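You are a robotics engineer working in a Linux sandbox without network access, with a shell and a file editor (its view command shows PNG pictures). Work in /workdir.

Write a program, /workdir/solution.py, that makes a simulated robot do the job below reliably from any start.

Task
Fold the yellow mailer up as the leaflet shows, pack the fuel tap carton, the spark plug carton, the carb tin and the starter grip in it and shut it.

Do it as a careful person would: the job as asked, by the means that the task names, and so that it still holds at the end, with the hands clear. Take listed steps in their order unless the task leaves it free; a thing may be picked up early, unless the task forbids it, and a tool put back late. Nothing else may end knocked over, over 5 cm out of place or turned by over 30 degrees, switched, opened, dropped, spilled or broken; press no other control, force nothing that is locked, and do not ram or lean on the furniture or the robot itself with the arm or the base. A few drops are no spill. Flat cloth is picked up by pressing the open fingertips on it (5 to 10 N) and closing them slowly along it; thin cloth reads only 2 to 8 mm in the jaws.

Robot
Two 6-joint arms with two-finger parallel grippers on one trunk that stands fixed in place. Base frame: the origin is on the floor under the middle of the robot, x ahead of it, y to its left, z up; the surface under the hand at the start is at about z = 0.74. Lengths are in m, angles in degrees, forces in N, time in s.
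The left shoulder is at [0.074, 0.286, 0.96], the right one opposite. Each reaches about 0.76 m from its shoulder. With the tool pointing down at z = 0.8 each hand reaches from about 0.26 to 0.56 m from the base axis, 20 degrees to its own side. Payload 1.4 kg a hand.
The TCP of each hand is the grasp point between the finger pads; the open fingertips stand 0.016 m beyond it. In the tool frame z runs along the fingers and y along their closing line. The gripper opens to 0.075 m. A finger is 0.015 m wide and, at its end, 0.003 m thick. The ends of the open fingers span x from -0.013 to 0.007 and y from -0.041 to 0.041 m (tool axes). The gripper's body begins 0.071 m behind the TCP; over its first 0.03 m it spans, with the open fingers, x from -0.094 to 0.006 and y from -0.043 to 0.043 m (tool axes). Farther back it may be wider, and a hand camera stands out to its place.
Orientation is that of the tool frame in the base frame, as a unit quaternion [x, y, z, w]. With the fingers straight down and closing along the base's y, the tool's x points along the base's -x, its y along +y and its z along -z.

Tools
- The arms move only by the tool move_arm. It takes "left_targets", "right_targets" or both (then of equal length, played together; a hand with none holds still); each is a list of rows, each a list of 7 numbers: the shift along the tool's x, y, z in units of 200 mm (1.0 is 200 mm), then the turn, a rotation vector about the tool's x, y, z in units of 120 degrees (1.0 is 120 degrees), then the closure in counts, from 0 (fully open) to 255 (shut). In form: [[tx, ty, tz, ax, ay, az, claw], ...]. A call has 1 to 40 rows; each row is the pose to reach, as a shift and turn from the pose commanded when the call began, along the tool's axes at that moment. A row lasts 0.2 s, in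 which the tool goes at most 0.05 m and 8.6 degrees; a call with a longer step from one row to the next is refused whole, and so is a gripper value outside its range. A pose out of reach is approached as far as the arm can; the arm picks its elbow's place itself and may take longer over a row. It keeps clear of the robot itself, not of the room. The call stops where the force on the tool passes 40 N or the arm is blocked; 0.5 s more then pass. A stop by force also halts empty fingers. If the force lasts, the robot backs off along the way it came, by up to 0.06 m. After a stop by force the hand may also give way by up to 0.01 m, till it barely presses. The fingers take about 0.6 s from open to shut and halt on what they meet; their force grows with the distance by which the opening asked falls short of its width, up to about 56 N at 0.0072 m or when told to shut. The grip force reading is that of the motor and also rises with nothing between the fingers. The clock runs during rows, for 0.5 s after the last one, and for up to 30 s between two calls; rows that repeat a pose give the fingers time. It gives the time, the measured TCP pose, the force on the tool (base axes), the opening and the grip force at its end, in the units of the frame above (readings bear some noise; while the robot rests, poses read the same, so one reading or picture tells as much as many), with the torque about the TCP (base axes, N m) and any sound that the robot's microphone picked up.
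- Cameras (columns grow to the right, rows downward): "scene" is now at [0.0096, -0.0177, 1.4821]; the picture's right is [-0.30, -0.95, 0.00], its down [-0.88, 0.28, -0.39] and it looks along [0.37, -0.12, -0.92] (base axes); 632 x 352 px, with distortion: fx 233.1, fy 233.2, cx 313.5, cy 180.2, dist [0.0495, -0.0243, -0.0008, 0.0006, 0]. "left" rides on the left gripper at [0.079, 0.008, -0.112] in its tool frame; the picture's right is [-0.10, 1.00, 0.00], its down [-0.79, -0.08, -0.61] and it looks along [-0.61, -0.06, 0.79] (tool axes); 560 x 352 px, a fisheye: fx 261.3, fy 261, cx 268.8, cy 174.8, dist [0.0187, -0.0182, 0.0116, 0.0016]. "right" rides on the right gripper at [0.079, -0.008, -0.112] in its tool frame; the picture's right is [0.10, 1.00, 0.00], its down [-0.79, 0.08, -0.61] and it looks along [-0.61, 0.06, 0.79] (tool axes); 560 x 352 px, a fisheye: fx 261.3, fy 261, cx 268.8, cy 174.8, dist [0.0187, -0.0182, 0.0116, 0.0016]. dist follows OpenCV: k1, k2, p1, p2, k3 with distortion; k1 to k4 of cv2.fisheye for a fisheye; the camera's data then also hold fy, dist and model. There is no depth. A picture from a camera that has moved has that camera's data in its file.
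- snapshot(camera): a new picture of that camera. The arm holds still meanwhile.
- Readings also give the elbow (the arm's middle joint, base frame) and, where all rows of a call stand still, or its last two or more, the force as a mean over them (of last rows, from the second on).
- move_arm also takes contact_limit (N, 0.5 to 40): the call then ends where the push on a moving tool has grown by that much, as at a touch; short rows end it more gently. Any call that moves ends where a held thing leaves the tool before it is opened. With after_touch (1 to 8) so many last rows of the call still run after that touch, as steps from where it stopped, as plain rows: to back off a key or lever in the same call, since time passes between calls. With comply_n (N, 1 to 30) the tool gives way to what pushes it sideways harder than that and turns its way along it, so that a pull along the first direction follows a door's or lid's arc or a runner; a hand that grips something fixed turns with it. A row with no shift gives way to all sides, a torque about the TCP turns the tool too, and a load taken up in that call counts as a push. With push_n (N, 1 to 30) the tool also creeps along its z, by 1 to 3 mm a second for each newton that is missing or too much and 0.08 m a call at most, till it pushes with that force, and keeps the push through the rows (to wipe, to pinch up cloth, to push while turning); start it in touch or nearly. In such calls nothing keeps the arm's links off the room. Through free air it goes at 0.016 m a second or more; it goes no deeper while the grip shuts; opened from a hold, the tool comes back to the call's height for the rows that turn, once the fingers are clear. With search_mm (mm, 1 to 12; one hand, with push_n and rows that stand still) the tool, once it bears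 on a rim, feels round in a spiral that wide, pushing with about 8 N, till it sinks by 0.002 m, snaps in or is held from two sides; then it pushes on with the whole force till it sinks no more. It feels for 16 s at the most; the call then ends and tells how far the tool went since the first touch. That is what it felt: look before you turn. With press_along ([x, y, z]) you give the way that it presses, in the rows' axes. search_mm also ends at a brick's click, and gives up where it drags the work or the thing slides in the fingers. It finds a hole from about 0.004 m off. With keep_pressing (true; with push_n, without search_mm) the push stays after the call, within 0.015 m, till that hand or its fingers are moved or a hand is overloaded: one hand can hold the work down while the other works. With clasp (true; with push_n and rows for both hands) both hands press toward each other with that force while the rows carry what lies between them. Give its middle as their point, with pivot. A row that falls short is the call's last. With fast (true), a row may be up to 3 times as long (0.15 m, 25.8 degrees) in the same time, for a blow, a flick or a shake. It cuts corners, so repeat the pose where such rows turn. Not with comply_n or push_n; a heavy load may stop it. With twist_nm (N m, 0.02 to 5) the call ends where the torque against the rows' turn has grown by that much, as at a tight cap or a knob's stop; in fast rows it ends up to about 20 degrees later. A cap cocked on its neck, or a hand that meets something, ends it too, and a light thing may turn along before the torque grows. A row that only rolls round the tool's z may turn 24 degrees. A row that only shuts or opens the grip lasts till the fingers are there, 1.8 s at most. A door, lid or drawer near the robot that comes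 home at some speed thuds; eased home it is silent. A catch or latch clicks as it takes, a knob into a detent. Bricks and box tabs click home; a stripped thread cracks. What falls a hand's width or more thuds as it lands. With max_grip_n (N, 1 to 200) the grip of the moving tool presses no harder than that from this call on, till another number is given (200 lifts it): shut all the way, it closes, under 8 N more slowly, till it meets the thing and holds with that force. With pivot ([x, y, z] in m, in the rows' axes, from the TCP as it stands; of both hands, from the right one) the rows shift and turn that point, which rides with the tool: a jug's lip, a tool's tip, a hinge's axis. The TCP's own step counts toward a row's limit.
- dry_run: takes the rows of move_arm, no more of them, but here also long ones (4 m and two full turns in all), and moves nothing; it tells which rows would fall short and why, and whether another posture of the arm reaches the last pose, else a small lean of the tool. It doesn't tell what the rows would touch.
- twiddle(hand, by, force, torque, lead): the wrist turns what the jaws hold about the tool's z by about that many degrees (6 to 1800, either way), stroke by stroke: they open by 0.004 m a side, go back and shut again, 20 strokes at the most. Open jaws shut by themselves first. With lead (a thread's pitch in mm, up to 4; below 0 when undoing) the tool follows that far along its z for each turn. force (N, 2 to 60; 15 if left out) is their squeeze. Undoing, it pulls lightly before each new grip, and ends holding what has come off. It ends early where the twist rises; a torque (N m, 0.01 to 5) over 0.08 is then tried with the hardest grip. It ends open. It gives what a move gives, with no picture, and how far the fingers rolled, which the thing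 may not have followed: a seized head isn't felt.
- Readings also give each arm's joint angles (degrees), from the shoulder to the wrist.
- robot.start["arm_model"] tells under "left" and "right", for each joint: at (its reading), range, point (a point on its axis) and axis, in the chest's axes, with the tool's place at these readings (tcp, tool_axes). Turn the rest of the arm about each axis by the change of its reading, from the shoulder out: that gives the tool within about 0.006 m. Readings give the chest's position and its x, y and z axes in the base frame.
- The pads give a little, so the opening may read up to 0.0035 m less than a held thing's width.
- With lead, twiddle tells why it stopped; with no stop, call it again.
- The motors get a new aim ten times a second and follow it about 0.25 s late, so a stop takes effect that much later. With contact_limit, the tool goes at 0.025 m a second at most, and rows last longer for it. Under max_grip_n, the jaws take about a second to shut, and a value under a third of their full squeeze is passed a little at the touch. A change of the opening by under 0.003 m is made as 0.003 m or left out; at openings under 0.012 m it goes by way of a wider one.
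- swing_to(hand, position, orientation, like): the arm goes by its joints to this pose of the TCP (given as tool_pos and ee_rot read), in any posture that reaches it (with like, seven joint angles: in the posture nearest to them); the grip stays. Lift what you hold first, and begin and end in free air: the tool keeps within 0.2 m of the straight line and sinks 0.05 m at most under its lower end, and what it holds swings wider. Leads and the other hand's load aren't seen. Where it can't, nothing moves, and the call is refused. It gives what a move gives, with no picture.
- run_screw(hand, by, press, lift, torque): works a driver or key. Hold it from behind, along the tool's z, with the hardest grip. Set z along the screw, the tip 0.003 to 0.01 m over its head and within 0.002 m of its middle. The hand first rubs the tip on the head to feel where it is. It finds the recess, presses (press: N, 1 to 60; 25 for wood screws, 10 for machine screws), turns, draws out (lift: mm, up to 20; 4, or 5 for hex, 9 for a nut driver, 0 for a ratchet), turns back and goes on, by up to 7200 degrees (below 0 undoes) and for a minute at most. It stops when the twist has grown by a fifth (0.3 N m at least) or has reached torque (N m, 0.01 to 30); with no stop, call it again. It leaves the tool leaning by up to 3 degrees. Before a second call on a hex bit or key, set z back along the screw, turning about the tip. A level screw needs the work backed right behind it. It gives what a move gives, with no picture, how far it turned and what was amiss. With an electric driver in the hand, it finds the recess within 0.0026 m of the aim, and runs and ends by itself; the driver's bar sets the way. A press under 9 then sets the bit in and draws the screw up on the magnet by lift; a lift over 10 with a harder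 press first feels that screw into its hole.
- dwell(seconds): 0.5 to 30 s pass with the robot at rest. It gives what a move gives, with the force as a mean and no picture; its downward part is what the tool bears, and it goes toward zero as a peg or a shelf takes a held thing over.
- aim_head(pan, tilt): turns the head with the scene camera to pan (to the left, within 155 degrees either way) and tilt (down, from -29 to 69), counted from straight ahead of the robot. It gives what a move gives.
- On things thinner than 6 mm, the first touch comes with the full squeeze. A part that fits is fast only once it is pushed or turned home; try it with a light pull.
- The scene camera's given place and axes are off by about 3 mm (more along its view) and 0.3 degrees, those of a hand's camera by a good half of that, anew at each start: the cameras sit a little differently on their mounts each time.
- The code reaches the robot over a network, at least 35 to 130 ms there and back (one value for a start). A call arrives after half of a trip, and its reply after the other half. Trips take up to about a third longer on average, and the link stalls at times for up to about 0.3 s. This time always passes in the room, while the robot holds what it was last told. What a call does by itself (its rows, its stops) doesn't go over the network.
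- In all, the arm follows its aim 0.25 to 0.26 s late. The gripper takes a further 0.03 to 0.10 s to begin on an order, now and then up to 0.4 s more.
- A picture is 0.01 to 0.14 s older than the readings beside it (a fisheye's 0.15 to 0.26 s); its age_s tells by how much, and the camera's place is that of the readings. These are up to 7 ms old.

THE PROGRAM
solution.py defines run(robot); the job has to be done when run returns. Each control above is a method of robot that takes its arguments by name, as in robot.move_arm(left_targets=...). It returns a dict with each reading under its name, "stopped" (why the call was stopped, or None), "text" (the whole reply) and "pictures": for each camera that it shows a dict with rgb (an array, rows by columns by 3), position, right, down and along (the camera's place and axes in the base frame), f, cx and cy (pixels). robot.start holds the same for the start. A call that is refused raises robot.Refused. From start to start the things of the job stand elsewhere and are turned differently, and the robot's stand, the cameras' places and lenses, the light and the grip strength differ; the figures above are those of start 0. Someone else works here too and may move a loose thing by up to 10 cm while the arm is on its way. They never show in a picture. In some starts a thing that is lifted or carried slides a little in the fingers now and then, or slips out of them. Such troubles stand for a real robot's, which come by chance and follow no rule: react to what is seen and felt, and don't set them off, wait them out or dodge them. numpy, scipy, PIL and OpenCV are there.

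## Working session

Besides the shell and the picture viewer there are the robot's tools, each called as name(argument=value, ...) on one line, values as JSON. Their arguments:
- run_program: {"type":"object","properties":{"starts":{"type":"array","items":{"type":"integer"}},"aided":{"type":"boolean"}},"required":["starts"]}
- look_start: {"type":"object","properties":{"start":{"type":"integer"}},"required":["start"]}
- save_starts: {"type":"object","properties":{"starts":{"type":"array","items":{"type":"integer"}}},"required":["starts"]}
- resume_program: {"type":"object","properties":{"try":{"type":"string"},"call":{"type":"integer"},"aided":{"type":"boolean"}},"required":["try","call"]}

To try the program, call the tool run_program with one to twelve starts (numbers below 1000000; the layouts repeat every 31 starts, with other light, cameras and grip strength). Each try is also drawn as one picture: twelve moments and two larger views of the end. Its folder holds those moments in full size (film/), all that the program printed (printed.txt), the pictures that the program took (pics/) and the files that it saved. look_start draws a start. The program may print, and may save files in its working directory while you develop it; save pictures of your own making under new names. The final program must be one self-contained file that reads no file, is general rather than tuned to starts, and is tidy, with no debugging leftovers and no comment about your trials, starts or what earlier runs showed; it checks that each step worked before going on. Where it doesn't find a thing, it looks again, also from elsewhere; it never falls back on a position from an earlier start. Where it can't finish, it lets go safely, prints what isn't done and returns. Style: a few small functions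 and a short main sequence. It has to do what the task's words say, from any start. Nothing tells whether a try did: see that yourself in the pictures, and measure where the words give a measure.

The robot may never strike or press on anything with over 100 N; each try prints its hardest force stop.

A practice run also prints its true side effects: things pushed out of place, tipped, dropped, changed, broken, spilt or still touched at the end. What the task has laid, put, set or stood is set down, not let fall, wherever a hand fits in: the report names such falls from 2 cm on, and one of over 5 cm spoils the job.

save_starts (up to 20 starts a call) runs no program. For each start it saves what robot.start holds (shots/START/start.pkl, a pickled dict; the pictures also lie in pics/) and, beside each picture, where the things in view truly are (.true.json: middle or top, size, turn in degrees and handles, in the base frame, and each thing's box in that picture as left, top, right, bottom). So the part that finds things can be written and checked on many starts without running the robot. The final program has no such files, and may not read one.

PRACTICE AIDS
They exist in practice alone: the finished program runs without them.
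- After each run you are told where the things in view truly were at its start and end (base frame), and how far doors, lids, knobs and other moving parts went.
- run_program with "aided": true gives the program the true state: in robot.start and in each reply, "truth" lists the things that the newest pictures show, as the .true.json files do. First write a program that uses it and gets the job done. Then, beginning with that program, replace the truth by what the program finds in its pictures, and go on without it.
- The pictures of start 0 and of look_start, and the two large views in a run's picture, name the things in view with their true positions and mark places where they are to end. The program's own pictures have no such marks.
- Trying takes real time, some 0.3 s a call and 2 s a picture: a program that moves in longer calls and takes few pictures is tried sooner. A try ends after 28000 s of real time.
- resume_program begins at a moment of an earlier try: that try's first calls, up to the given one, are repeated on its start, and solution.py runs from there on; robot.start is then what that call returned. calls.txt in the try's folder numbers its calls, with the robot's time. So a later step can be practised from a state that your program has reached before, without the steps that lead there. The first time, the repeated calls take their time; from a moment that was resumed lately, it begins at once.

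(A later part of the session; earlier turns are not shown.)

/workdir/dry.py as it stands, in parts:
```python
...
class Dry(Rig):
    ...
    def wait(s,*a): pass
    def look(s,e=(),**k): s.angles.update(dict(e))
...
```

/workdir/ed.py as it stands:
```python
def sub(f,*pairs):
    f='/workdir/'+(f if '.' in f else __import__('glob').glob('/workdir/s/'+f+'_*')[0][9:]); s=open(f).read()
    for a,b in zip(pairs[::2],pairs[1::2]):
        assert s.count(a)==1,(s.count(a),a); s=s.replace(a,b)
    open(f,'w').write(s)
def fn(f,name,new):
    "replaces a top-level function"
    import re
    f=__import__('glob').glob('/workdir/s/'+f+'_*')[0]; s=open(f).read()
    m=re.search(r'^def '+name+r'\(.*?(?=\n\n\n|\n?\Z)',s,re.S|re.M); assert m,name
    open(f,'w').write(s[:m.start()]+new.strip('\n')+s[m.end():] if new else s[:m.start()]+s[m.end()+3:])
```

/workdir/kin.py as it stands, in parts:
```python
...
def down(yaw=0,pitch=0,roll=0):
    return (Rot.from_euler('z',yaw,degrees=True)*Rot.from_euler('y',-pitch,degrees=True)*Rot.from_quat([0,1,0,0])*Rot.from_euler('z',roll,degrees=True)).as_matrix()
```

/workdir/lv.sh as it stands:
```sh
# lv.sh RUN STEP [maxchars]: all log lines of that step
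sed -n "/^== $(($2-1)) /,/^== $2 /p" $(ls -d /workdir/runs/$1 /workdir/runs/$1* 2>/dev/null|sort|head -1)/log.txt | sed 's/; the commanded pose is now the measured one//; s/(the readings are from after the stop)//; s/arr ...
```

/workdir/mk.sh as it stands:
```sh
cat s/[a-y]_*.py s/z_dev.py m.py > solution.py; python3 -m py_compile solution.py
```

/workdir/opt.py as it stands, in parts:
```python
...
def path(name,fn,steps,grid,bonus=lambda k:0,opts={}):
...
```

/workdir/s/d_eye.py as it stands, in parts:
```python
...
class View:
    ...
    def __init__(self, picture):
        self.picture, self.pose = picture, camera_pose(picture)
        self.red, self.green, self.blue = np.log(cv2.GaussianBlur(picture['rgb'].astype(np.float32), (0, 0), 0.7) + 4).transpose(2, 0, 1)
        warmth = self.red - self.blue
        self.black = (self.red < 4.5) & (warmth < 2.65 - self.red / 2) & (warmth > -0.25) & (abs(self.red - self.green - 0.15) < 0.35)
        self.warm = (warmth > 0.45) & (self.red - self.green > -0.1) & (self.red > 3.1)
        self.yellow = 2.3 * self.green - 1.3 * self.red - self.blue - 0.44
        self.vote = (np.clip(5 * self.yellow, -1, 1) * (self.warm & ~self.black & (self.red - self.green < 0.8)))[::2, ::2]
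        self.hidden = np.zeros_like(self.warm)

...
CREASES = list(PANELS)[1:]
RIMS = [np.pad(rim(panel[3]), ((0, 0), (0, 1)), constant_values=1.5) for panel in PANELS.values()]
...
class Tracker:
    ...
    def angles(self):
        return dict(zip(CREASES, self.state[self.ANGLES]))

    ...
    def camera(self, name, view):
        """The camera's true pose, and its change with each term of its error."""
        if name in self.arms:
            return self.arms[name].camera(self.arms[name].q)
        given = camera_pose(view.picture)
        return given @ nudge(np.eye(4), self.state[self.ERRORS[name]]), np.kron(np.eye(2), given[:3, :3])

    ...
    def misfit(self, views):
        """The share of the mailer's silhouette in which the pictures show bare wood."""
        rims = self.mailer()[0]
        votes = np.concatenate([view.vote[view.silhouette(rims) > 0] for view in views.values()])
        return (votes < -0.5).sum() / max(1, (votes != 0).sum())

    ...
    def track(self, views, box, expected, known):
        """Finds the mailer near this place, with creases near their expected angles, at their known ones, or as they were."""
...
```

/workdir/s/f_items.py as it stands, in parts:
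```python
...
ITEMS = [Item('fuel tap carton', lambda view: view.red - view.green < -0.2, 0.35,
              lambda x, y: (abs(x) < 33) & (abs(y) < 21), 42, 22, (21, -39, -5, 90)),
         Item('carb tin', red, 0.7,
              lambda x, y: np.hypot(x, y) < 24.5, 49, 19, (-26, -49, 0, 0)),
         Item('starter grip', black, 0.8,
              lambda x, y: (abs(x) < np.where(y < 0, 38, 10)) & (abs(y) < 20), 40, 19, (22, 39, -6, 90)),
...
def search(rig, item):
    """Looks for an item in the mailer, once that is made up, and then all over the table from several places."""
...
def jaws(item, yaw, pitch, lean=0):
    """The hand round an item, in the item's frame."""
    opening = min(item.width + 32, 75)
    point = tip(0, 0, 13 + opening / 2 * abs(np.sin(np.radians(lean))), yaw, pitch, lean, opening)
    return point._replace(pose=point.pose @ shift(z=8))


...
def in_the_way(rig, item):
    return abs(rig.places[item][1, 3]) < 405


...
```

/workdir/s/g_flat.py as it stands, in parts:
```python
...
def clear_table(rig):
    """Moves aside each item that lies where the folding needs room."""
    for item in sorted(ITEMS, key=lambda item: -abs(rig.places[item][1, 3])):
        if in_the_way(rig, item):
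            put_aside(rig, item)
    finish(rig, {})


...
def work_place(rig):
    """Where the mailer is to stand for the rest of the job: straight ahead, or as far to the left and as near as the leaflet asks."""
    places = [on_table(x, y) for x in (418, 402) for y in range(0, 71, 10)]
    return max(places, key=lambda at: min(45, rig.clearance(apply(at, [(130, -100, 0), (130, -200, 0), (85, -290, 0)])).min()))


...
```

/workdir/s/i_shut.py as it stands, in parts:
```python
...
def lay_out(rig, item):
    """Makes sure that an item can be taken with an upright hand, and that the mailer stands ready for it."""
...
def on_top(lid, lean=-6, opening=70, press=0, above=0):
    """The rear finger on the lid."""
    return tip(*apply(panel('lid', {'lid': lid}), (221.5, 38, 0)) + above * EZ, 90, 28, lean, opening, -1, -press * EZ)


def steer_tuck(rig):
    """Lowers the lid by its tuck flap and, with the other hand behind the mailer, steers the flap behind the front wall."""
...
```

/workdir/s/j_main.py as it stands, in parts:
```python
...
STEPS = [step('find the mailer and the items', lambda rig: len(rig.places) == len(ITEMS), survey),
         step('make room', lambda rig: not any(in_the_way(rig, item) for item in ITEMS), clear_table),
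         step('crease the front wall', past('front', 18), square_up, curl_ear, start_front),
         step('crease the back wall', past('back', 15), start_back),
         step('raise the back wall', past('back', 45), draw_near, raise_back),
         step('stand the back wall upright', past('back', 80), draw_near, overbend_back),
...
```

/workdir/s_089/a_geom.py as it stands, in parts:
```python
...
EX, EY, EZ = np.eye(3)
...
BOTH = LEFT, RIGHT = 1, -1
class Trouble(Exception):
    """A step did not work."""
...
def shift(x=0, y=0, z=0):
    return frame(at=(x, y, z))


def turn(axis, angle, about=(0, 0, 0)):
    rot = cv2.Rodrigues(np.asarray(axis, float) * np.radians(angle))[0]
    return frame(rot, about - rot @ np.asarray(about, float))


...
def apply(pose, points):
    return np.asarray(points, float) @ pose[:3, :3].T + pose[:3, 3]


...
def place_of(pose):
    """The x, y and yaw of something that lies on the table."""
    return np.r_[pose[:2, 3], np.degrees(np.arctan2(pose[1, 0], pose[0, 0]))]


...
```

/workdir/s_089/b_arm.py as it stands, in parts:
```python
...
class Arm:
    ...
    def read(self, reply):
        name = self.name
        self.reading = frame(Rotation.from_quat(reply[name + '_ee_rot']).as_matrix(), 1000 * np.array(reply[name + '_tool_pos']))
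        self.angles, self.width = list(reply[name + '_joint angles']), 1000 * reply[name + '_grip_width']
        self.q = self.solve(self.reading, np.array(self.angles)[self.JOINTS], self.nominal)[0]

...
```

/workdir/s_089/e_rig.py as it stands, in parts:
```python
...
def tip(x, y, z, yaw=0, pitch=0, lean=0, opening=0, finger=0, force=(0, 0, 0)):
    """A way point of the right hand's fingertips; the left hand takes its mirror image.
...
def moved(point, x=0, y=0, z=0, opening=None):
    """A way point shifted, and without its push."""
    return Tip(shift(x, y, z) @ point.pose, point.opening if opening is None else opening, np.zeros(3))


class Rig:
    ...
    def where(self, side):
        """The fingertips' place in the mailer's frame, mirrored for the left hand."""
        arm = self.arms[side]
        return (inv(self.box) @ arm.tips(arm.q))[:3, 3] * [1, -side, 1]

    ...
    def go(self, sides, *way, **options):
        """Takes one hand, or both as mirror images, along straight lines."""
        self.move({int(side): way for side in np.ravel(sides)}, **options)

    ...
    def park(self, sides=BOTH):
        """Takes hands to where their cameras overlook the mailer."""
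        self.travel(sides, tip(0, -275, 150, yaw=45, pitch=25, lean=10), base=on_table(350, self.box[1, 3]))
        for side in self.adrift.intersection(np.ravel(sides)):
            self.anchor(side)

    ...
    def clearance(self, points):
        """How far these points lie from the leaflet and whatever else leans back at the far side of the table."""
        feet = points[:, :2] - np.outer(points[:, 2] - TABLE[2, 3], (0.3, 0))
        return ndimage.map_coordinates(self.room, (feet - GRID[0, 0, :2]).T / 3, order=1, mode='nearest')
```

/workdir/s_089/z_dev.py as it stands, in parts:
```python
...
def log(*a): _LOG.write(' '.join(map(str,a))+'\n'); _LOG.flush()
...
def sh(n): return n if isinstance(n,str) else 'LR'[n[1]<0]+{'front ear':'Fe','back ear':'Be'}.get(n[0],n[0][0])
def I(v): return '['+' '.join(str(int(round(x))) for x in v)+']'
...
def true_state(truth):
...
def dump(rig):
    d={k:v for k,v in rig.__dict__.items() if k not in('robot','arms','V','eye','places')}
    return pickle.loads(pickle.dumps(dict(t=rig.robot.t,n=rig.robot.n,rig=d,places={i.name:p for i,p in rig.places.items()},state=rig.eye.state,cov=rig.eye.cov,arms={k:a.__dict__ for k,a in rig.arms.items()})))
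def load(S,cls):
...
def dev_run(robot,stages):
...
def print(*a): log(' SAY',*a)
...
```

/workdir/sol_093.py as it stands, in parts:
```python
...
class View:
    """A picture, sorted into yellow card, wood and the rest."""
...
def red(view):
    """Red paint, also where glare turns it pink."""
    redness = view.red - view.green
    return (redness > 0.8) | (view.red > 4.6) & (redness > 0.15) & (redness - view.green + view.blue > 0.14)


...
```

View /workdir/v/a.png

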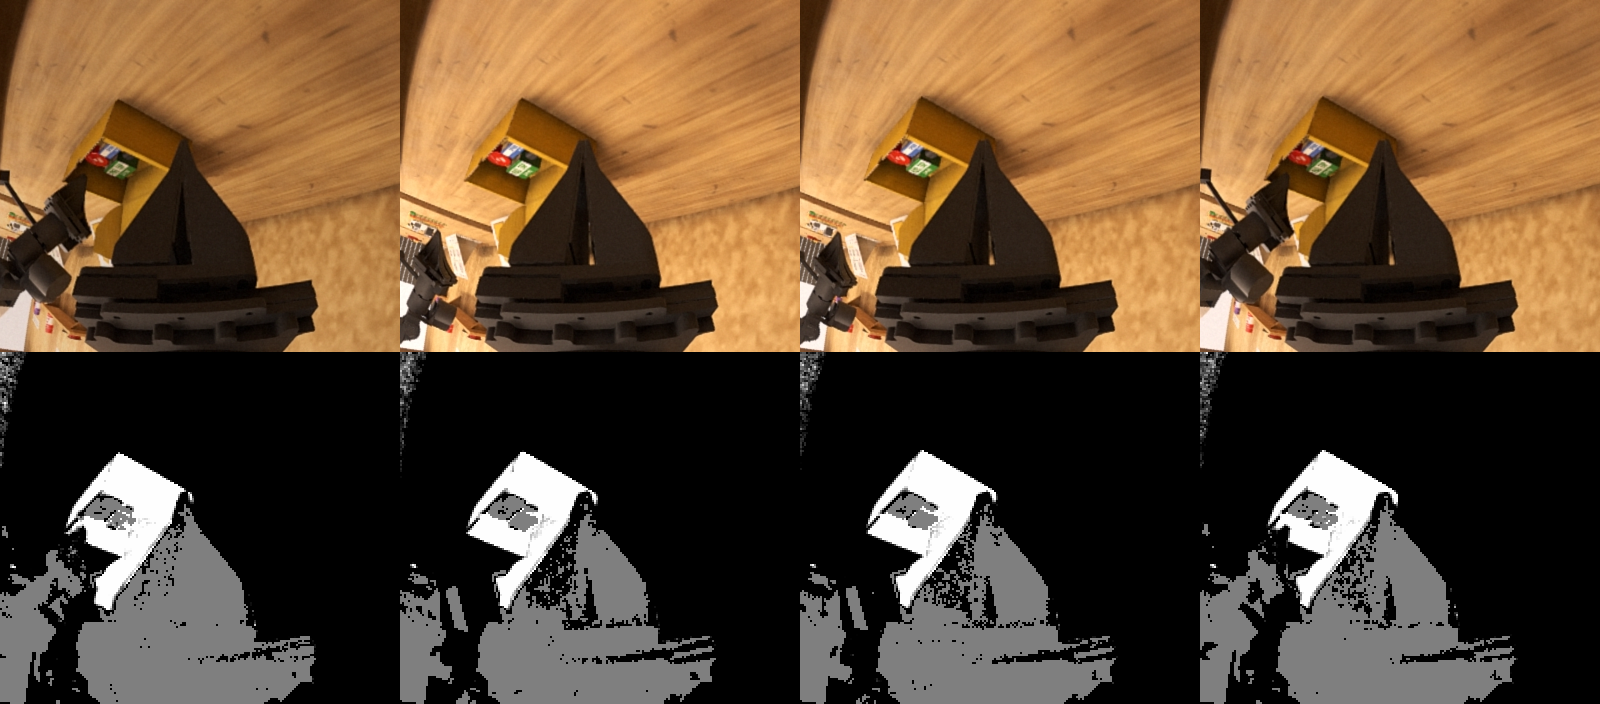

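```bash
cd /workdir; python3 - <<'E'
import sys,glob,json,cv2,numpy as np
sys.path.insert(0,'/workdir')
import sol_093 as S
rows=[]
for d in sorted(glob.glob('runs/08[4579]*')+glob.glob('runs/093*')):
    o=[]
    for cam in ('left','right'):
        F=sorted(glob.glob(f'{d}/pics/*_{cam}.png'),key=lambda f:int(f.split('/')[-1].split('_')[0]))
        if len(F)<40: continue
        f=F[-4]
        p=json.load(open(f[:-4]+'.json')); p['rgb']=cv2.imread(f)[...,::-1]; v=S.View(p)
        fin=v.red[200:260,215:310]; w=v.red[v.warm&(v.yellow<0)&~v.black]
        vo=v.vote[100:130,108:155]
        o.append((np.percentile(fin,90),np.median(w),np.percentile(v.red[20:90,200:400],2),(vo<-0.5).mean()))
    if o: rows+=o; 
R=np.array(rows); print(len(R)); print(np.percentile(R,[0,5,25,50,75,95,100],axis=0).round(2)); print(np.percentile(R[:,1]-R[:,0],[0,5,50,95,100]).round(2),np.percentile(R[:,1]-R[:,2],[0,5,50,95,100]).round(2))
E
```

```text
104
[[3.48 4.88 4.19 0.  ]
 [3.69 4.96 4.72 0.  ]
 [3.84 5.06 4.89 0.01]
 [4.06 5.16 5.05 0.02]
 [4.19 5.23 5.14 0.04]
 [4.31 5.33 5.23 0.09]
 [4.48 5.38 5.35 0.21]]
[0.66 0.87 1.09 1.45 1.52] [0.01 0.04 0.13 0.27 0.83]
```

```bash
cd /workdir; cat retrack.py; ls -d runs/08[458]* runs/09[012]* | tr '\n' ' '; nproc
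```

```text
"retrack.py RUNPREFIX N: tracks recorded looks again from a shoved prior"
import sys,pickle,glob,os,re,time
src=''.join(open(f).read() for f in sorted(glob.glob('/workdir/%s/*.py'%os.environ.get('SRC','s'))))
D=sorted(glob.glob('/workdir/runs/%s*'%sys.argv[1]))
os.makedirs('/tmp/dry',exist_ok=True); os.chdir('/tmp/dry'); exec(src); del print
from multiprocessing import Pool
def one(a):
    d,i,seed,amp=a; rng=np.random.default_rng(seed)
    S=pickle.load(open(d+'/st.pkl','rb')); p=pickle.load(open(d+'/pics.pkl','rb'))[i]
    rig=load(S[-1],Rig); known=dict(rig.known) if i>=27 else {'front':91} if abs(p['state'][63]-91)<0.2 else {}
    for k,q in p['q'].items(): rig.arms[k].q=q
    rig.eye.state[:]=p['before'][0]; box=p['before'][1]
    V={n:View({**x,'rgb':cv2.imdecode(x['rgb'],1)}) for n,x in p['pics'].items()}
    for n,v in V.items(): v.pose=rig.eye.camera(n,v)[0]
    a=rng.uniform(0,7); off=np.array([np.cos(a),np.sin(a),0])*rng.uniform(30,120)*amp+[0,0,rng.uniform(-15,15)*amp]
    t=time.process_time(); rig.eye.track(V,on_table(*place_of(box)+off),p['expected'],known)
    e=rig.eye.state[60:63]-p['state'][60:63]
    return i,off,e,rig.eye.misfit(V),time.process_time()-t
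rng=np.random.default_rng(int(sys.argv[2])); jobs=[]
for n in range(int(sys.argv[2])):
    d=D[n%len(D)]; P=len(pickle.load(open(d+'/pics.pkl','rb'))); jobs.append((d,int(rng.choice([rng.integers(1,P-1),rng.integers(P-12,P-1)])),n,float(sys.argv[3])))
with Pool(2) as pool: R=pool.map(one,jobs)
bad=[r for r in R if np.abs(r[2]).max()>(5 if float(sys.argv[3]) else 1.5)]
print(len(bad),'bad of',len(R),'time',np.mean([r[4] for r in R]).round(1),np.max([r[4] for r in R]).round(1),'misfit',np.percentile([r[3] for r in R],[50,90,100])*100)
for i,off,e,m,t in bad[:14]: print(i,I(off),I(e),round(m,2))
runs/084_start0 runs/084_start10 runs/084_start11 runs/084_start14 runs/084_start16 runs/084_start17 runs/084_start18 runs/084_start19 runs/084_start2 runs/084_start20 runs/084_start4 runs/084_start6 runs/085_start52 runs/085_start53 runs/085_start54 runs/085_start55 runs/085_start56 runs/085_start57 runs/085_start58 runs/085_start59 runs/085_start60 runs/085_start61 runs/088_start62 runs/088_start63 runs/088_start65 runs/088_start66 runs/088_start67 runs/088_start79 runs/088_start86 runs/088_start87 runs/090_start2023 runs/090_start2039 runs/091_start2023 runs/091_start2039 runs/091_start57 runs/091_start66 runs/092_start63 2
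```

```bash
cd /workdir; rm -rf s_093; cp -r s s_093; python3 - <<'E'
from ed import *
sub('d',"""        self.vote = (np.clip(5 * self.yellow, -1, 1) * (self.warm & ~self.black & (self.red - self.green < 0.8)))[::2, ::2]
""","""        plain = self.warm & ~self.black & (self.red - self.green < 0.8) & ((self.yellow > 0) | (self.red > 4.45))
        self.vote = (np.clip(5 * self.yellow, -1, 1) * plain)[::2, ::2]
""")
E
cat > recmp.py <<'E'
"recmp.py RUNPREFIX: tracks recorded looks again with the sources in $SRC; error against the truth"
import sys,pickle,glob,os,re,time
src=''.join(open(f).read() for f in sorted(glob.glob('/workdir/%s/*.py'%os.environ.get('SRC','s'))))
D=sorted(glob.glob('/workdir/runs/%s*'%sys.argv[1]))
os.makedirs('/tmp/dry',exist_ok=True); os.chdir('/tmp/dry'); exec(src); del print
from multiprocessing import Pool
def one(d):
    S=pickle.load(open(d+'/st.pkl','rb')); P=pickle.load(open(d+'/pics.pkl','rb')); out=[]
    for i,p in enumerate(P):
        if p['before'] is None or i==len(P)-1: continue
        rig=load(S[-1],Rig); st=dict(zip(CREASES,p['state'][63:]))
        known={n:a for n,a in rig.known.items() if abs(st[n]-a)<0.3 and n not in p['expected']}
        if abs(p['state'][63]-91)<0.2: known['front']=91
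        for k,q in p['q'].items(): rig.arms[k].q=q
        rig.eye.state[:]=p['before'][0]; box=p['before'][1]
        V={n:View({**x,'rgb':cv2.imdecode(x['rgb'],1)}) for n,x in p['pics'].items()}
        for n,v in V.items(): v.pose=rig.eye.camera(n,v)[0]
        rig.eye.track(V,box,p['expected'],known)
        _,ang,_=true_state(p['truth'])
        out.append((d[-4:],i,rig.eye.misfit(V),rig.eye.state[60:63].copy(),{sh(n):(rig.eye.angles[n],ang[n]) for n in p['expected'] if n in ang}))
    return out
with Pool(2) as pool: R=sum(pool.map(one,D),[])
pickle.dump(R,open('/workdir/v/cmp_%s.pkl'%os.environ.get('SRC','s'),'wb'))
E=np.array([abs(a-b) for r in R for a,b in r[4].values()])
print(len(R),'misfit',np.percentile([r[2] for r in R],[50,90,99,100])*100,'angle err',np.percentile(E,[50,90,99,100]))
E
time SRC=s_093 python3 recmp.py 088; SRC=s python3 recmp.py 088
```

```text
305 misfit [ 3.1  7.2 10.4 13.6] angle err [ 2.4 17.5 29.4 37.4]
305 misfit [1.8 4.8 6.7 7.7] angle err [ 2.2 17.2 33.4 37.4]
real	2m14.637s
user	4m17.793s
sys	0m0.384s
```

```bash
cd /workdir; python3 - <<'E'
import pickle,numpy as np,collections
A=pickle.load(open('v/cmp_s_093.pkl','rb')); B=pickle.load(open('v/cmp_s.pkl','rb'))
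for a,b in zip(A,B):
    d=[(n,round(a[4][n][0]),round(b[4][n][0]),round(a[4][n][1])) for n in a[4] if abs(a[4][n][0]-b[4][n][0])>3]
    if d or np.abs(a[3]-b[3]).max()>1: print(a[0],a[1],(b[3]-a[3]).round(1),d)
E=collections.defaultdict(list)
for b in B:
    for n,(x,t) in b[4].items(): E[n,b[1]//4].append(x-t)
print({k:(round(min(v)),round(max(v))) for k,v in E.items() if max(map(abs,v))>10})
E
```

```text
rt62 23 [-0.3  0.2  0. ] [('Lt', 3, -3, 9)]
rt63 19 [-0.1 -0.  -0. ] [('Rt', -15, -25, 9), ('Ri', 28, 37, 8)]
rt65 18 [ 0.  -0.1  0.1] [('Ro', 22, 17, 17), ('Rt', -18, 12, 10), ('Ri', 22, 5, 9)]
rt65 23 [ 0.3 -0.2 -0.1] [('Lt', -14, 9, 9), ('Li', 24, 5, 8)]
rt66 20 [ 0.2 -0.1  0.1] [('Rt', -6, 11, 9), ('Ri', 18, 5, 8)]
rt67 23 [-0.6  0.2  0.1] [('Lt', -5, -8, 9), ('Li', 16, 19, 9)]
rt79 22 [ 0.1 -0.1  0. ] [('Lt', 4, -2, 9), ('Li', 9, 14, 8)]
rt79 24 [-0.1 -0.2 -0. ] [('Lt', 75, 80, 80), ('Li', 116, 111, 99)]
rt87 18 [ 0.3 -0.   0.1] [('Ro', 21, 17, 17), ('Rt', -13, 8, 9), ('Ri', 23, 7, 8)]
rt87 24 [ 0.1 -0.2  0.1] [('Lt', 12, 1, 1), ('Li', -7, -1, 1)]
rt87 25 [0.1 0.1 0. ] [('Lt', 80, 76, 81), ('Li', 112, 116, 98)]
{('LFe', 3): (-13, -10), ('RFe', 4): (-18, -13), ('Rt', 4): (-35, 2), ('Ri', 4): (-4, 37), ('Rt', 5): (-11, 2), ('Ri', 5): (-3, 36), ('Lt', 5): (-18, 11), ('Li', 5): (-10, 11), ('Li', 6): (-3, 21), ('tuck', 8): (-11, -1), ('Lw', 8): (-2, 22), ('Lw', 9): (1, 21), ('Rw', 9): (8, 30), ('LFe', 4): (-12, -12)}
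```

```bash
cd /workdir; python3 aside.py 2>&1 | cut -c1-230; cat runs/093_start3027/printed.txt; cat runs/093_start3027/calls.txt | tail -n +62 | awk '{printf "%s %s|",$1,$4}'
```

```text
0 e159 min115 carb[370 -357]p15>[450 -455] star[444 221]p15>[335 455] spar[216 212]p-15>[450 455] |
1 e275 min100 carb[676 -348]p42>[335 -455] spar[567 250]p15>[335 455] star[435 197]p15>[450 455] |
2 e194 min115 fuel[285 -364]p15>[335 -455] carb[513 -310]p15>[450 -455] spar[516 263]p15>[335 455] star[507 132]p15>[450 455] |
3 e197 min115 star[368 335]p15>[335 455] spar[266 239]p0>[450 455] fuel[456 -222]p15>[335 -455] |
4 e191 min90 fuel[436 -376]p15>[335 -455] carb[201 -364]p-15>[425 -455] spar[306 308]p15>[335 455] star[459 170]p15>[450 455] |
5 e191 min115 fuel[258 -304]p0>[335 -455] star[537 254]p15>[480 455] carb[375 -169]p15>[450 -455] |
6 e193 min115 carb[258 -331]p15>[335 -455] star[483 290]p15>[270 455] fuel[406 -248]p15>[450 -455] |
7 e169 min115 fuel[256 -382]p0>[300 -455] carb[393 -379]p15>[450 -455] spar[405 242]p15>[335 455] star[222 224]p-15>[450 455] |
8 e157 min115 fuel[266 -379]p0>[335 -455] carb[465 -352]p15>[450 -455] spar[425 267]p15>[335 455] star[234 221]p-15>[450 455] |
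9 e181 min115 star[417 362]p15>[335 455] carb[300 -349]p15>[335 -455] fuel[510 -295]p15>[450 -455] spar[555 191]p15>[450 455] |
10 e227 min115 fuel[480 -391]p15>[335 -455] star[582 275]p15>[335 455] spar[291 252]p15>[450 455] carb[573 -250]p15>[450 -455] |
11 e230 min115 star[357 371]p15>[335 455] spar[501 365]p15>[450 455] fuel[444 -343]p15>[335 -455] carb[594 -226]p0>[450 -455] |
12 e224 min115 spar[324 314]p15>[335 455] fuel[552 -292]p15>[335 -455] star[642 197]p0l-15>[450 455] |
13 e188 min115 spar[285 352]p15>[335 455] star[432 347]p15>[450 455] fuel[298 -319]p0>[335 -455] carb[462 -196]p15>[450 -455] |
14 e194 min115 spar[212 269]p-15>[300 455] carb[477 -256]p15>[335 -455] fuel[387 -248]p15>[450 -455] |
15 e272 min115 star[300 338]p15>[335 455] spar[533 306]p15>[450 455] fuel[411 -304]p15>[335 -455] carb[606 -166]p30>[450 -455] |
16 e197 min115 spar[363 242]p15>[335 455] star[435 112]p15>[450 455] |
17 e188 min115 star[238 326]p-15>[335 455] carb[333 -313]p15>[450 -455] spar[237 228]p-15>[450 455] |
18 e230 min115 spar[579 362]p15>[335 455] star[660 290]p30l15>[450 455] carb[549 -262]p15>[335 -455] fuel[340 -251]p15>[450 -455] |
19 e224 min115 fuel[402 -301]p15>[335 -455] carb[279 -301]p15>[450 -455] spar[380 293]p15>[335 455] star[280 230]p15>[450 455] |
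20 e224 min115 spar[304 288]p15>[335 455] carb[546 -283]p15>[300 -455] star[579 200]p15>[450 455] |
21 e230 min93 spar[496 280]p15>[335 455] star[606 124]p15l15>[450 455] |
22 e197 min115 carb[554 -361]p15>[335 -455] fuel[441 -343]p15>[450 -455] spar[332 245]p15>[335 455] star[588 152]p42>[450 455] |
23 e227 min115 carb[592 -384]p15>[450 -455] fuel[327 -372]p15>[335 -455] spar[387 320]p15>[335 455] star[585 269]p15l8>[450 455] |
24 e175 min115 carb[378 -373]p15>[450 -455] spar[270 254]p0>[335 455] star[528 182]p15>[450 455] |
25 e218 min115 spar[240 332]p0>[335 455] carb[356 -292]p15>[335 -455] star[462 266]p15>[450 455] fuel[225 -139]p15l8>[450 -455] |
26 e137 min115 fuel[282 -355]p15>[335 -455] carb[420 -331]p15>[450 -455] spar[339 287]p15>[335 455] star[555 155]p15>[450 455] |
27 e209 min115 spar[422 364]p15>[335 455] star[579 317]p15>[450 455] fuel[309 -280]p15>[335 -455] carb[459 -175]p15>[450 -455] |
28 e227 min115 spar[382 329]p15>[335 455] star[480 320]p15>[450 455] fuel[488 -289]p15>[335 -455] carb[573 -122]p30>[450 -455] |
29 e222 min109 star[446 280]p15>[335 455] spar[620 139]p42>[450 455] |
30 e197 min115 spar[285 382]p15>[335 455] carb[434 -284]p15>[335 -455] star[526 257]p15>[450 455] fuel[496 -163]p15>[450 -455] |
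there is no room for the carb tin
there is no room for the carb tin
there is no room for the carb tin
there is no room for the carb tin
Not done: make room, crease the front wall, crease the back wall, raise the back wall, stand the back wall upright, fold in the left back ear, fold in the left front ear, fold in the right back ear, fold in the right front ear, raise the right wall, roll the right wall in, raise the left wall, roll the left wall in, pack the fuel tap carton, pack the carb tin, pack the starter grip, pack the spark plug carton, fold the tuck flap, crease the wings, fold in the left wing, fold in the right wing, shut the lid
62 move_arm|63 move_arm|64 move_arm|65 move_arm|66 move_arm|67 move_arm|68 dwell|69 snapshot|70 move_arm|71 dwell|72 snapshot|73 move_arm|74 move_arm|75 dwell|76 move_arm|77 move_arm|78 move_arm|79 move_arm|80 move_arm|81 move_arm|82 move_arm|83 move_arm|84 move_arm|85 move_arm|86 move_arm|87 dwell|88 snapshot|89 snapshot|90 snapshot|91 move_arm|92 dwell|93 snapshot|94 move_arm|95 move_arm|96 dwell|97 move_arm|98 move_arm|99 move_arm|100 move_arm|101 move_arm|102 move_arm|103 move_arm|104 move_arm|105 move_arm|106 move_arm|107 move_arm|108 dwell|109 snapshot|110 snapshot|111 snapshot|112 move_arm|113 dwell|114 snapshot|115 move_arm|116 move_arm|117 dwell|118 move_arm|119 move_arm|120 move_arm|121 move_arm|122 move_arm|123 move_arm|124 move_arm|125 move_arm|126 move_arm|127 move_arm|128 move_arm|129 dwell|130 snapshot|131 snapshot|132 snapshot|133 move_arm|134 dwell|135 snapshot|136 move_arm|137 move_arm|138 dwell|139 move_arm|140 move_arm|141 move_arm|142 move_arm|143 move_arm|144 move_arm|145 move_arm|146 move_arm|147 move_arm|148 move_arm|149 move_arm|150 dwell|151 snapshot|152 snapshot|153 snapshot|154 move_arm|155 move_arm|156 move_arm|
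```

```bash
cd /workdir; cat > mc.py <<'E'
"mc.py N AMP [layouts]: plays clear_table offline with one item shoved by up to AMP mm, then lay_out's second move"
import sys,pickle,glob,os,re
src=''.join(open(f).read() for f in sorted(glob.glob('/workdir/%s/*.py'%os.environ.get('SRC','s'))))
runs={}
for d in sorted(glob.glob('/workdir/runs/0[89]*/st.pkl')):
    try: S=[s for s in pickle.load(open(d,'rb')) if s['stage']==1]
    except Exception: continue
    m=re.search(r'start(\d+)',d)
    if S and m: runs[int(m[1])%31]=S[0]
os.makedirs('/tmp/dry',exist_ok=True); os.chdir('/tmp/dry'); exec(src); del print
choose_grasp=_cg
class Dry(Rig):
    def can_go(s,*a,**k): return True
    def travel(s,*a,**k): pass
def pick(rig,item):
    side,g=choose_grasp(rig,item); OUT.append(f'{item.name[:4]}{I(place_of(rig.places[item])[:2])}p{g[1]}'+(f'l{g[2]}' if g[2] else ''))
    return side,moved(jaws(item,*g),opening=0)
def set_down(rig,side,item,point,at): rig.places[item]=at@shift(*RNG.normal(0,3,2)); OUT[-1]+='>'+I(place_of(at)[:2])
def find_again(*a): return True
def finish(*a): pass
L=[int(a) for a in sys.argv[3:]] or sorted(runs); AMP=float(sys.argv[2])
def one(n):
    global OUT,RNG
    RNG=rng=np.random.default_rng(n); k=L[n%len(L)]; S=runs[k]; rig=load(S,Dry); OUT=[]
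    rig.eye.state[:54]=runs[int(rng.integers(31))]['state'][:54]
    for i in ITEMS: rig.places[i]=shift(*rng.normal(0,2,2))@rig.places[i]
    i=ITEMS[rng.integers(4)]; rims=apply(rig.box,np.vstack(RIMS))[:,:2]
    for _ in range(30):
        a=rng.uniform(0,7); p=shift(*rng.uniform(0.4,1)*AMP*np.array([np.cos(a),np.sin(a)]))@rig.places[i]@turn(EZ,rng.uniform(-.2,.2)*AMP)
        if p[0,3]>rig.edge+15 and rig.clearance(p[None,:3,3])[0]>50 and np.linalg.norm(rims-p[:2,3],axis=1).min()>40 and min(np.linalg.norm((p-q)[:2,3]) for j,q in rig.places.items() if j is not i)>80:
            rig.places[i]=p; break
    ok=False
    for _ in range(4):
        try:
            clear_table(rig); ok=not any(in_the_way(rig,i) for i in ITEMS)
            if ok: break
        except Trouble as e: OUT.append(str(e)); break
    if ok:
        OUT.append('|'); rig.box=work_place(rig)
        try:
            for i in ITEMS: lay_out(rig,i); g=choose_grasp(rig,i)[1]; OUT+=[f'{i.name[:4]}:{g[1]}/{g[2]}']*(g[2]!=0 or g[1] not in (0,15)); rig.places[i]=rig.box
        except Trouble as e: OUT.append(str(e)); ok=False
    return n,k,round(rig.edge),ok,OUT
def carry_to_work_place(rig): pass
from multiprocessing import Pool
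with Pool(2) as pool: R=pool.map(one,range(int(sys.argv[1])),1)
print(sum(not r[3] for r in R),'fail of',len(R))
for n,k,e,ok,o in R:
    if not ok or any(':' in x for x in o) or os.environ.get('V'): print(n,'L%d'%k,'e%d'%e,*o)
E
time V=1 python3 mc.py 12 0 20 | cut -c1-200; time python3 mc.py 124 100 | cut -c1-220
```

```text
0 fail of 12
0 L20 e224 spar[306 287]p15>[335 455] carb[546 -284]p15>[300 -455] star[580 203]p15>[480 455] |
1 L20 e224 spar[306 289]p15>[335 455] carb[543 -281]p15>[300 -455] star[580 199]p15>[450 455] |
2 L20 e224 spar[306 289]p15>[335 455] carb[541 -279]p15>[300 -455] star[581 199]p30>[450 455] |
3 L20 e224 spar[304 287]p15>[335 455] carb[545 -284]p15>[300 -455] star[579 196]p30>[450 455] |
4 L20 e224 carb[547 -286]p15>[300 -455] spar[305 285]p15>[335 455] star[579 199]p15>[450 455] |
5 L20 e224 spar[303 290]p15>[335 455] carb[547 -281]p15>[300 -455] star[579 199]p15>[450 455] |
6 L20 e224 spar[307 289]p15>[335 455] carb[546 -281]p15>[300 -455] star[582 201]p30>[450 455] |
7 L20 e224 spar[307 288]p15>[335 455] carb[544 -284]p15>[300 -455] star[577 200]p15>[450 455] |
8 L20 e224 spar[306 290]p15>[335 455] carb[545 -288]p15>[300 -455] star[579 198]p15>[450 455] |
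9 L20 e224 spar[305 288]p15>[335 455] carb[547 -281]p15>[300 -455] star[578 201]p30>[450 455] |
10 L20 e224 spar[306 289]p15>[335 455] carb[547 -283]p15>[300 -455] star[579 202]p15>[450 455] |
11 L20 e224 spar[304 290]p15>[335 455] carb[545 -284]p15>[300 -455] star[578 201]p15>[450 455] |
1 fail of 124
52 L21 e230 spar[497 277]p15>[335 455] the starter grip is out of reach
real	0m1.778s
user	0m2.678s
sys	0m0.251s

real	0m37.998s
user	1m14.283s
sys	0m0.257s
```

```bash
cd /workdir; python3 - <<'E'
from ed import *
fn('i','shut','''
def press_lid(rig):
    """Presses on the lid near its front edge, and feels whether it has gone all the way down."""
    def point(z, press=0):
        return tip(-42, 0, z, yaw=90, pitch=28, force=-press * EZ)

    rig.go(RIGHT, point(125), point(85), point(66))
    rig.go(RIGHT, point(66, 14), pace=4)
    rig.wait(20)
    height = rig.where(RIGHT)[2]
    rig.go(RIGHT, point(66), point(135))
    if height > 71:
        raise Trouble('the lid does not go home')


def shut(rig):
    """Gets the tuck flap in, presses the lid home and looks at the mailer from its sides."""
    lid = rig.angles['lid']
    if lid < 62:
        steer_tuck(rig)
    else:
        rig.travel(RIGHT, on_top(lid, above=60))
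        rig.go(RIGHT, on_top(lid), pace=5)
    rig.go(RIGHT, on_top(90, press=8), on_top(91, press=14), pace=4)
    rig.wait(20)
    rig.go(RIGHT, on_top(90), on_top(90, above=70))
    press_lid(rig)
    rig.park()
    rig.travel(BOTH, tip(15, -155, 185, yaw=88, pitch=40))
    rig.look({'lid': 85}, hidden={'tuck': 94, ('wing', LEFT): 92, ('wing', RIGHT): 92})
    if rig.angles['lid'] < 62:
        finish(rig, {'lid': rig.angles['lid'], 'tuck': 65})
''')
E
cat > m.py <<'E'
_fits=fits
def fits(rig,side,point,base):
    r=_fits(rig,side,point,base)
    if rig.load and DBG: log('  fits',I(place_of(base)),r)
    return r
DBG=True
def run(robot): dev_run(robot,STEPS)
E
sh mk.sh; grep -n "on_top\|press" runs/088_start62/log.txt | head -3; sh lv.sh 088_start62 22 1500
```

```text
587 L [-25 -105 36]e[-1 -1 0] w 9| look37 c590 [415 29 -1] err[2 -1 0] mis0.09 lid=-4/-9 tuck=50 Lw=115/98 Rw=59/53|592 R [78 -67 137]e[0 -3 2] w 24|594 R [72 -148 138]e[0 0 -3] w 48|595 L [-65 -105 106]e[-1 -1 -2] w 30| look38 c600 [414 31 -1] err[0 0 0] mis0.09 lid=-5 tuck=51/56 Lw=115/98 Rw=128/97|
```

run_program(starts=[3027,3019,3015], aided=true)

```text
start 3027: the program ran to its end; ended at 195 s after 155 calls; force stops 0; side effects: none; picture: runs/095_start3027/film.png
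truly, at the start (base frame, m): yellow mailer middle [0.411, -0.061, 0.741], turned -89.0 degrees; fuel tap carton middle [0.423, -0.415, 0.751], turned -45.0 degrees; yellow mailer inside top [0.415, -0.061, 0.743], turned -89.0 degrees; spark plug carton middle [0.306, 0.288, 0.751], turned 96.0 degrees; carb tin middle [0.548, -0.286, 0.749], turned -132.0 degrees; starter grip middle [0.581, 0.198, 0.749], turned 118.0 degrees; yellow mailer left front ear middle [0.312, 0.072, 0.741], turned to -0.0 degrees (shut 90.0, open 0.0); yellow mailer left wall top middle [0.408, 0.113, 0.741], turned to 0.0 degrees (shut 90.0, open 0.0); yellow mailer left outer wall middle [0.409, 0.079, 0.741], turned to 0.0 degrees (shut 90.0, open 0.0); yellow mailer left inner wall middle [0.408, 0.148, 0.741], turned to 0.0 degrees (shut 90.0, open 0.0); yellow mailer right front ear middle [0.316, -0.198, 0.741], turned to -0.0 degrees (shut 90.0, open 0.0); yellow mailer front wall middle [0.313, -0.063, 0.741], turned to 0.0 degrees (shut 90.0, open 0.0); yellow mailer right wall top middle [0.414, -0.236, 0.741], turned to 0.0 degrees (shut 90.0, open 0.0); yellow mailer right outer wall middle [0.413, -0.201, 0.741], turned to 0.0 degrees (shut 90.0, open 0.0); yellow mailer right inner wall middle [0.414, -0.271, 0.741], turned to 0.0 degrees (shut 90.0, open 0.0); yellow mailer left back ear middle [0.506, 0.075, 0.741], turned to 0.0 degrees (shut 90.0, open 0.0)
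truly, at the end (base frame, m): yellow mailer middle [0.411, -0.061, 0.741], turned -89.0 degrees; fuel tap carton middle [0.423, -0.415, 0.751], turned -45.0 degrees; yellow mailer inside top [0.415, -0.061, 0.743], turned -89.0 degrees; spark plug carton middle [0.447, 0.45, 0.751], turned 180.0 degrees; carb tin middle [0.547, -0.285, 0.749], turned -131.0 degrees; starter grip middle [0.581, 0.198, 0.749], turned 118.0 degrees; yellow mailer left inner wall middle [0.408, 0.148, 0.741], turned to 0.0 degrees (shut 90.0, open 0.0); yellow mailer right inner wall middle [0.414, -0.271, 0.741], turned to 0.0 degrees (shut 90.0, open 0.0); yellow mailer left wall top middle [0.408, 0.113, 0.741], turned to 0.0 degrees (shut 90.0, open 0.0); yellow mailer right wall top middle [0.414, -0.236, 0.741], turned to 0.0 degrees (shut 90.0, open 0.0); yellow mailer right front ear middle [0.316, -0.198, 0.741], turned to -0.0 degrees (shut 90.0, open 0.0); yellow mailer left front ear middle [0.312, 0.072, 0.741], turned to -0.0 degrees (shut 90.0, open 0.0); yellow mailer right outer wall middle [0.413, -0.201, 0.741], turned to 0.0 degrees (shut 90.0, open 0.0); yellow mailer left outer wall middle [0.409, 0.079, 0.741], turned to 0.0 degrees (shut 90.0, open 0.0); yellow mailer left back ear middle [0.506, 0.075, 0.741], turned to 0.0 degrees (shut 90.0, open 0.0); yellow mailer right back ear middle [0.51, -0.195, 0.741], turned to 0.0 degrees (shut 90.0, open 0.0)
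truly, parts that move: yellow mailer left front ear turns from 90 (shut) to 0 (open) degrees: -0 at the start, -0 to -0 on the way, -0 at the end; yellow mailer left wall top turns from 90 (shut) to 0 (open) degrees: 0 at the start, 0 to 0 on the way, 0 at the end; yellow mailer left outer wall turns from 90 (shut) to 0 (open) degrees: 0 at the start, 0 to 0 on the way, 0 at the end; yellow mailer left inner wall turns from 90 (shut) to 0 (open) degrees: 0 at the start, 0 to 0 on the way, 0 at the end; yellow mailer right front ear turns from 90 (shut) to 0 (open) degrees: -0 at the start, -0 to -0 on the way, -0 at the end; yellow mailer front wall turns from 90 (shut) to 0 (open) degrees: 0 at the start, 0 to 0 on the way, 0 at the end; yellow mailer right wall top turns from 90 (shut) to 0 (open) degrees: 0 at the start, 0 to 0 on the way, 0 at the end; yellow mailer right outer wall turns from 90 (shut) to 0 (open) degrees: 0 at the start, 0 to 0 on the way, 0 at the end

start 3019: the program ran to its end; ended at 1287 s after 576 calls; force stops 0; side effects: none; picture: runs/095_start3019/film.png
truly, at the start (base frame, m): yellow mailer middle [0.368, -0.016, 0.741], turned -101.0 degrees; fuel tap carton middle [0.549, -0.293, 0.751], turned -96.0 degrees; yellow mailer inside top [0.372, -0.017, 0.743], turned -101.0 degrees; spark plug carton middle [0.325, 0.311, 0.751], turned -103.0 degrees; carb tin middle [0.489, -0.415, 0.749], turned -90.0 degrees; starter grip middle [0.643, 0.193, 0.749], turned -117.0 degrees; yellow mailer left front ear middle [0.298, 0.134, 0.741], turned to -0.0 degrees (shut 90.0, open 0.0); yellow mailer front wall middle [0.272, 0.002, 0.741], turned to 0.0 degrees (shut 90.0, open 0.0); yellow mailer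 left outer wall middle [0.394, 0.121, 0.741], turned to 0.0 degrees (shut 90.0, open 0.0); yellow mailer left wall top middle [0.401, 0.155, 0.741], turned to 0.0 degrees (shut 90.0, open 0.0); yellow mailer left inner wall middle [0.408, 0.189, 0.741], turned to 0.0 degrees (shut 90.0, open 0.0); yellow mailer left back ear middle [0.488, 0.098, 0.741], turned to 0.0 degrees (shut 90.0, open 0.0); yellow mailer right front ear middle [0.248, -0.131, 0.741], turned to -0.0 degrees (shut 90.0, open 0.0); yellow mailer right inner wall middle [0.328, -0.222, 0.741], turned to 0.0 degrees (shut 90.0, open 0.0); yellow mailer back wall middle [0.464, -0.035, 0.741], turned to -0.0 degrees (shut 90.0, open 0.0); yellow mailer right outer wall middle [0.342, -0.154, 0.741], turned to 0.0 degrees (shut 90.0, open 0.0)
truly, at the end (base frame, m): yellow mailer right wall top middle [0.406, -0.107, 0.805], turned to 83.7 degrees (shut 90.0, open 0.0); yellow mailer left wall top middle [0.408, 0.103, 0.805], turned to 82.7 degrees (shut 90.0, open 0.0); yellow mailer right outer wall middle [0.406, -0.111, 0.773], turned to 89.6 degrees (shut 90.0, open 0.0); yellow mailer right lid wing middle [0.406, -0.096, 0.779], turned to 96.8 degrees (shut 90.0, open 0.0); yellow mailer left outer wall middle [0.408, 0.106, 0.773], turned to 89.6 degrees (shut 90.0, open 0.0); yellow mailer left lid wing middle [0.408, 0.092, 0.779], turned to 97.4 degrees (shut 90.0, open 0.0); yellow mailer right inner wall middle [0.406, -0.104, 0.774], turned to 95.6 degrees (shut 90.0, open 0.0); yellow mailer left inner wall middle [0.408, 0.099, 0.774], turned to 96.6 degrees (shut 90.0, open 0.0); yellow mailer lid middle [0.407, -0.002, 0.802], turned to 91.1 degrees (shut 90.0, open 0.0);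 yellow mailer back wall middle [0.473, -0.003, 0.773], turned to 90.9 degrees (shut 90.0, open 0.0); yellow mailer front wall middle [0.34, -0.001, 0.773], turned to 89.4 degrees (shut 90.0, open 0.0); mailer leaflet middle [0.776, -0.404, 0.873], turned -92.0 degrees
truly, parts that move: yellow mailer left front ear turns from 90 (shut) to 0 (open) degrees: -0 at the start, -0 to 170.2 on the way, 89.6 at the end; yellow mailer front wall turns from 90 (shut) to 0 (open) degrees: 0 at the start, 0 to 92.1 on the way, 89.4 at the end; yellow mailer left outer wall turns from 90 (shut) to 0 (open) degrees: 0 at the start, -5.2 to 90.5 on the way, 89.6 at the end; yellow mailer left wall top turns from 90 (shut) to 0 (open) degrees: 0 at the start, -0.1 to 99.3 on the way, 82.7 at the end; yellow mailer left inner wall turns from 90 (shut) to 0 (open) degrees: 0 at the start, 0 to 108.6 on the way, 96.6 at the end; yellow mailer left back ear turns from 90 (shut) to 0 (open) degrees: 0 at the start, -27.6 to 156.5 on the way, 89.6 at the end; yellow mailer right front ear turns from 90 (shut) to 0 (open) degrees: -0 at the start, -0 to 171.8 on the way, 89.6 at the end; yellow mailer right inner wall turns from 90 (shut) to 0 (open) degrees: 0 at the start, 0 to 110.7 on the way, 95.6 at the end

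start 3015: the program ran to its end; ended at 1292 s after 608 calls; force stops 0; side effects: none; picture: runs/095_start3015/film.png
truly, at the start (base frame, m): yellow mailer middle [0.305, -0.052, 0.741], turned -54.0 degrees; fuel tap carton middle [0.263, -0.38, 0.751], turned 35.0 degrees; yellow mailer inside top [0.308, -0.049, 0.743], turned -54.0 degrees; spark plug carton middle [0.424, 0.266, 0.751], turned -131.0 degrees; carb tin middle [0.464, -0.354, 0.749], turned -40.0 degrees; starter grip middle [0.234, 0.219, 0.749], turned 151.0 degrees; yellow mailer left outer wall middle [0.223, 0.062, 0.741], turned to 0.0 degrees (shut 90.0, open 0.0); yellow mailer left back ear middle [0.304, 0.114, 0.741], turned to 0.0 degrees (shut 90.0, open 0.0); yellow mailer left wall top middle [0.202, 0.09, 0.741], turned to 0.0 degrees (shut 90.0, open 0.0); yellow mailer left inner wall middle [0.182, 0.118, 0.741], turned to 0.0 degrees (shut 90.0, open 0.0); yellow mailer back wall middle [0.385, 0.006, 0.741], turned to -0.0 degrees (shut 90.0, open 0.0); yellow mailer left front ear middle [0.148, 0.001, 0.741], turned to -0.0 degrees (shut 90.0, open 0.0); yellow mailer right front ear middle [0.306, -0.218, 0.741], turned to -0.0 degrees (shut 90.0, open 0.0); yellow mailer front wall middle [0.226, -0.109, 0.741], turned to 0.0 degrees (shut 90.0, open 0.0); yellow mailer right outer wall middle [0.387, -0.165, 0.741], turned to 0.0 degrees (shut 90.0, open 0.0); yellow mailer left lid wing middle [0.393, 0.161, 0.741], turned to 0.0 degrees (shut 90.0, open 0.0)
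truly, at the end (base frame, m): yellow mailer left wall top middle [0.411, 0.144, 0.805], turned to 81.7 degrees (shut 90.0, open 0.0); yellow mailer right wall top middle [0.415, -0.067, 0.805], turned to 83.8 degrees (shut 90.0, open 0.0); yellow mailer left outer wall middle [0.411, 0.147, 0.773], turned to 89.6 degrees (shut 90.0, open 0.0); yellow mailer left lid wing middle [0.41, 0.133, 0.779], turned to 96.3 degrees (shut 90.0, open 0.0); yellow mailer right outer wall middle [0.415, -0.07, 0.773], turned to 89.6 degrees (shut 90.0, open 0.0); yellow mailer right lid wing middle [0.414, -0.055, 0.779], turned to 97.7 degrees (shut 90.0, open 0.0); yellow mailer left inner wall middle [0.411, 0.14, 0.774], turned to 97.6 degrees (shut 90.0, open 0.0); yellow mailer right inner wall middle [0.415, -0.063, 0.774], turned to 95.5 degrees (shut 90.0, open 0.0); yellow mailer lid middle [0.413, 0.038, 0.802], turned to 90.9 degrees (shut 90.0, open 0.0); yellow mailer back wall middle [0.479, 0.04, 0.773], turned to 91.2 degrees (shut 90.0, open 0.0); yellow mailer front wall middle [0.346, 0.037, 0.773], turned to 89.2 degrees (shut 90.0, open 0.0); mailer leaflet middle [0.672, -0.392, 0.873], turned -90.0 degrees
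truly, parts that move: yellow mailer left outer wall turns from 90 (shut) to 0 (open) degrees: 0 at the start, -5.5 to 90.5 on the way, 89.6 at the end; yellow mailer left back ear turns from 90 (shut) to 0 (open) degrees: 0 at the start, -29.9 to 158.2 on the way, 89.6 at the end; yellow mailer left wall top turns from 90 (shut) to 0 (open) degrees: 0 at the start, -0.2 to 99.1 on the way, 81.7 at the end; yellow mailer left inner wall turns from 90 (shut) to 0 (open) degrees: 0 at the start, 0 to 111.3 on the way, 97.6 at the end; yellow mailer back wall turns from 90 (shut) to 0 (open) degrees: -0 at the start, -6.6 to 148.4 on the way, 91.2 at the end; yellow mailer left front ear turns from 90 (shut) to 0 (open) degrees: -0 at the start, -0 to 171.8 on the way, 89.6 at the end; yellow mailer right front ear turns from 90 (shut) to 0 (open) degrees: -0 at the start, -0 to 170.3 on the way, 89.6 at the end; yellow mailer front wall turns from 90 (shut) to 0 (open) degrees: 0 at the start, 0 to 92.1 on the way, 89.2 at the end
```

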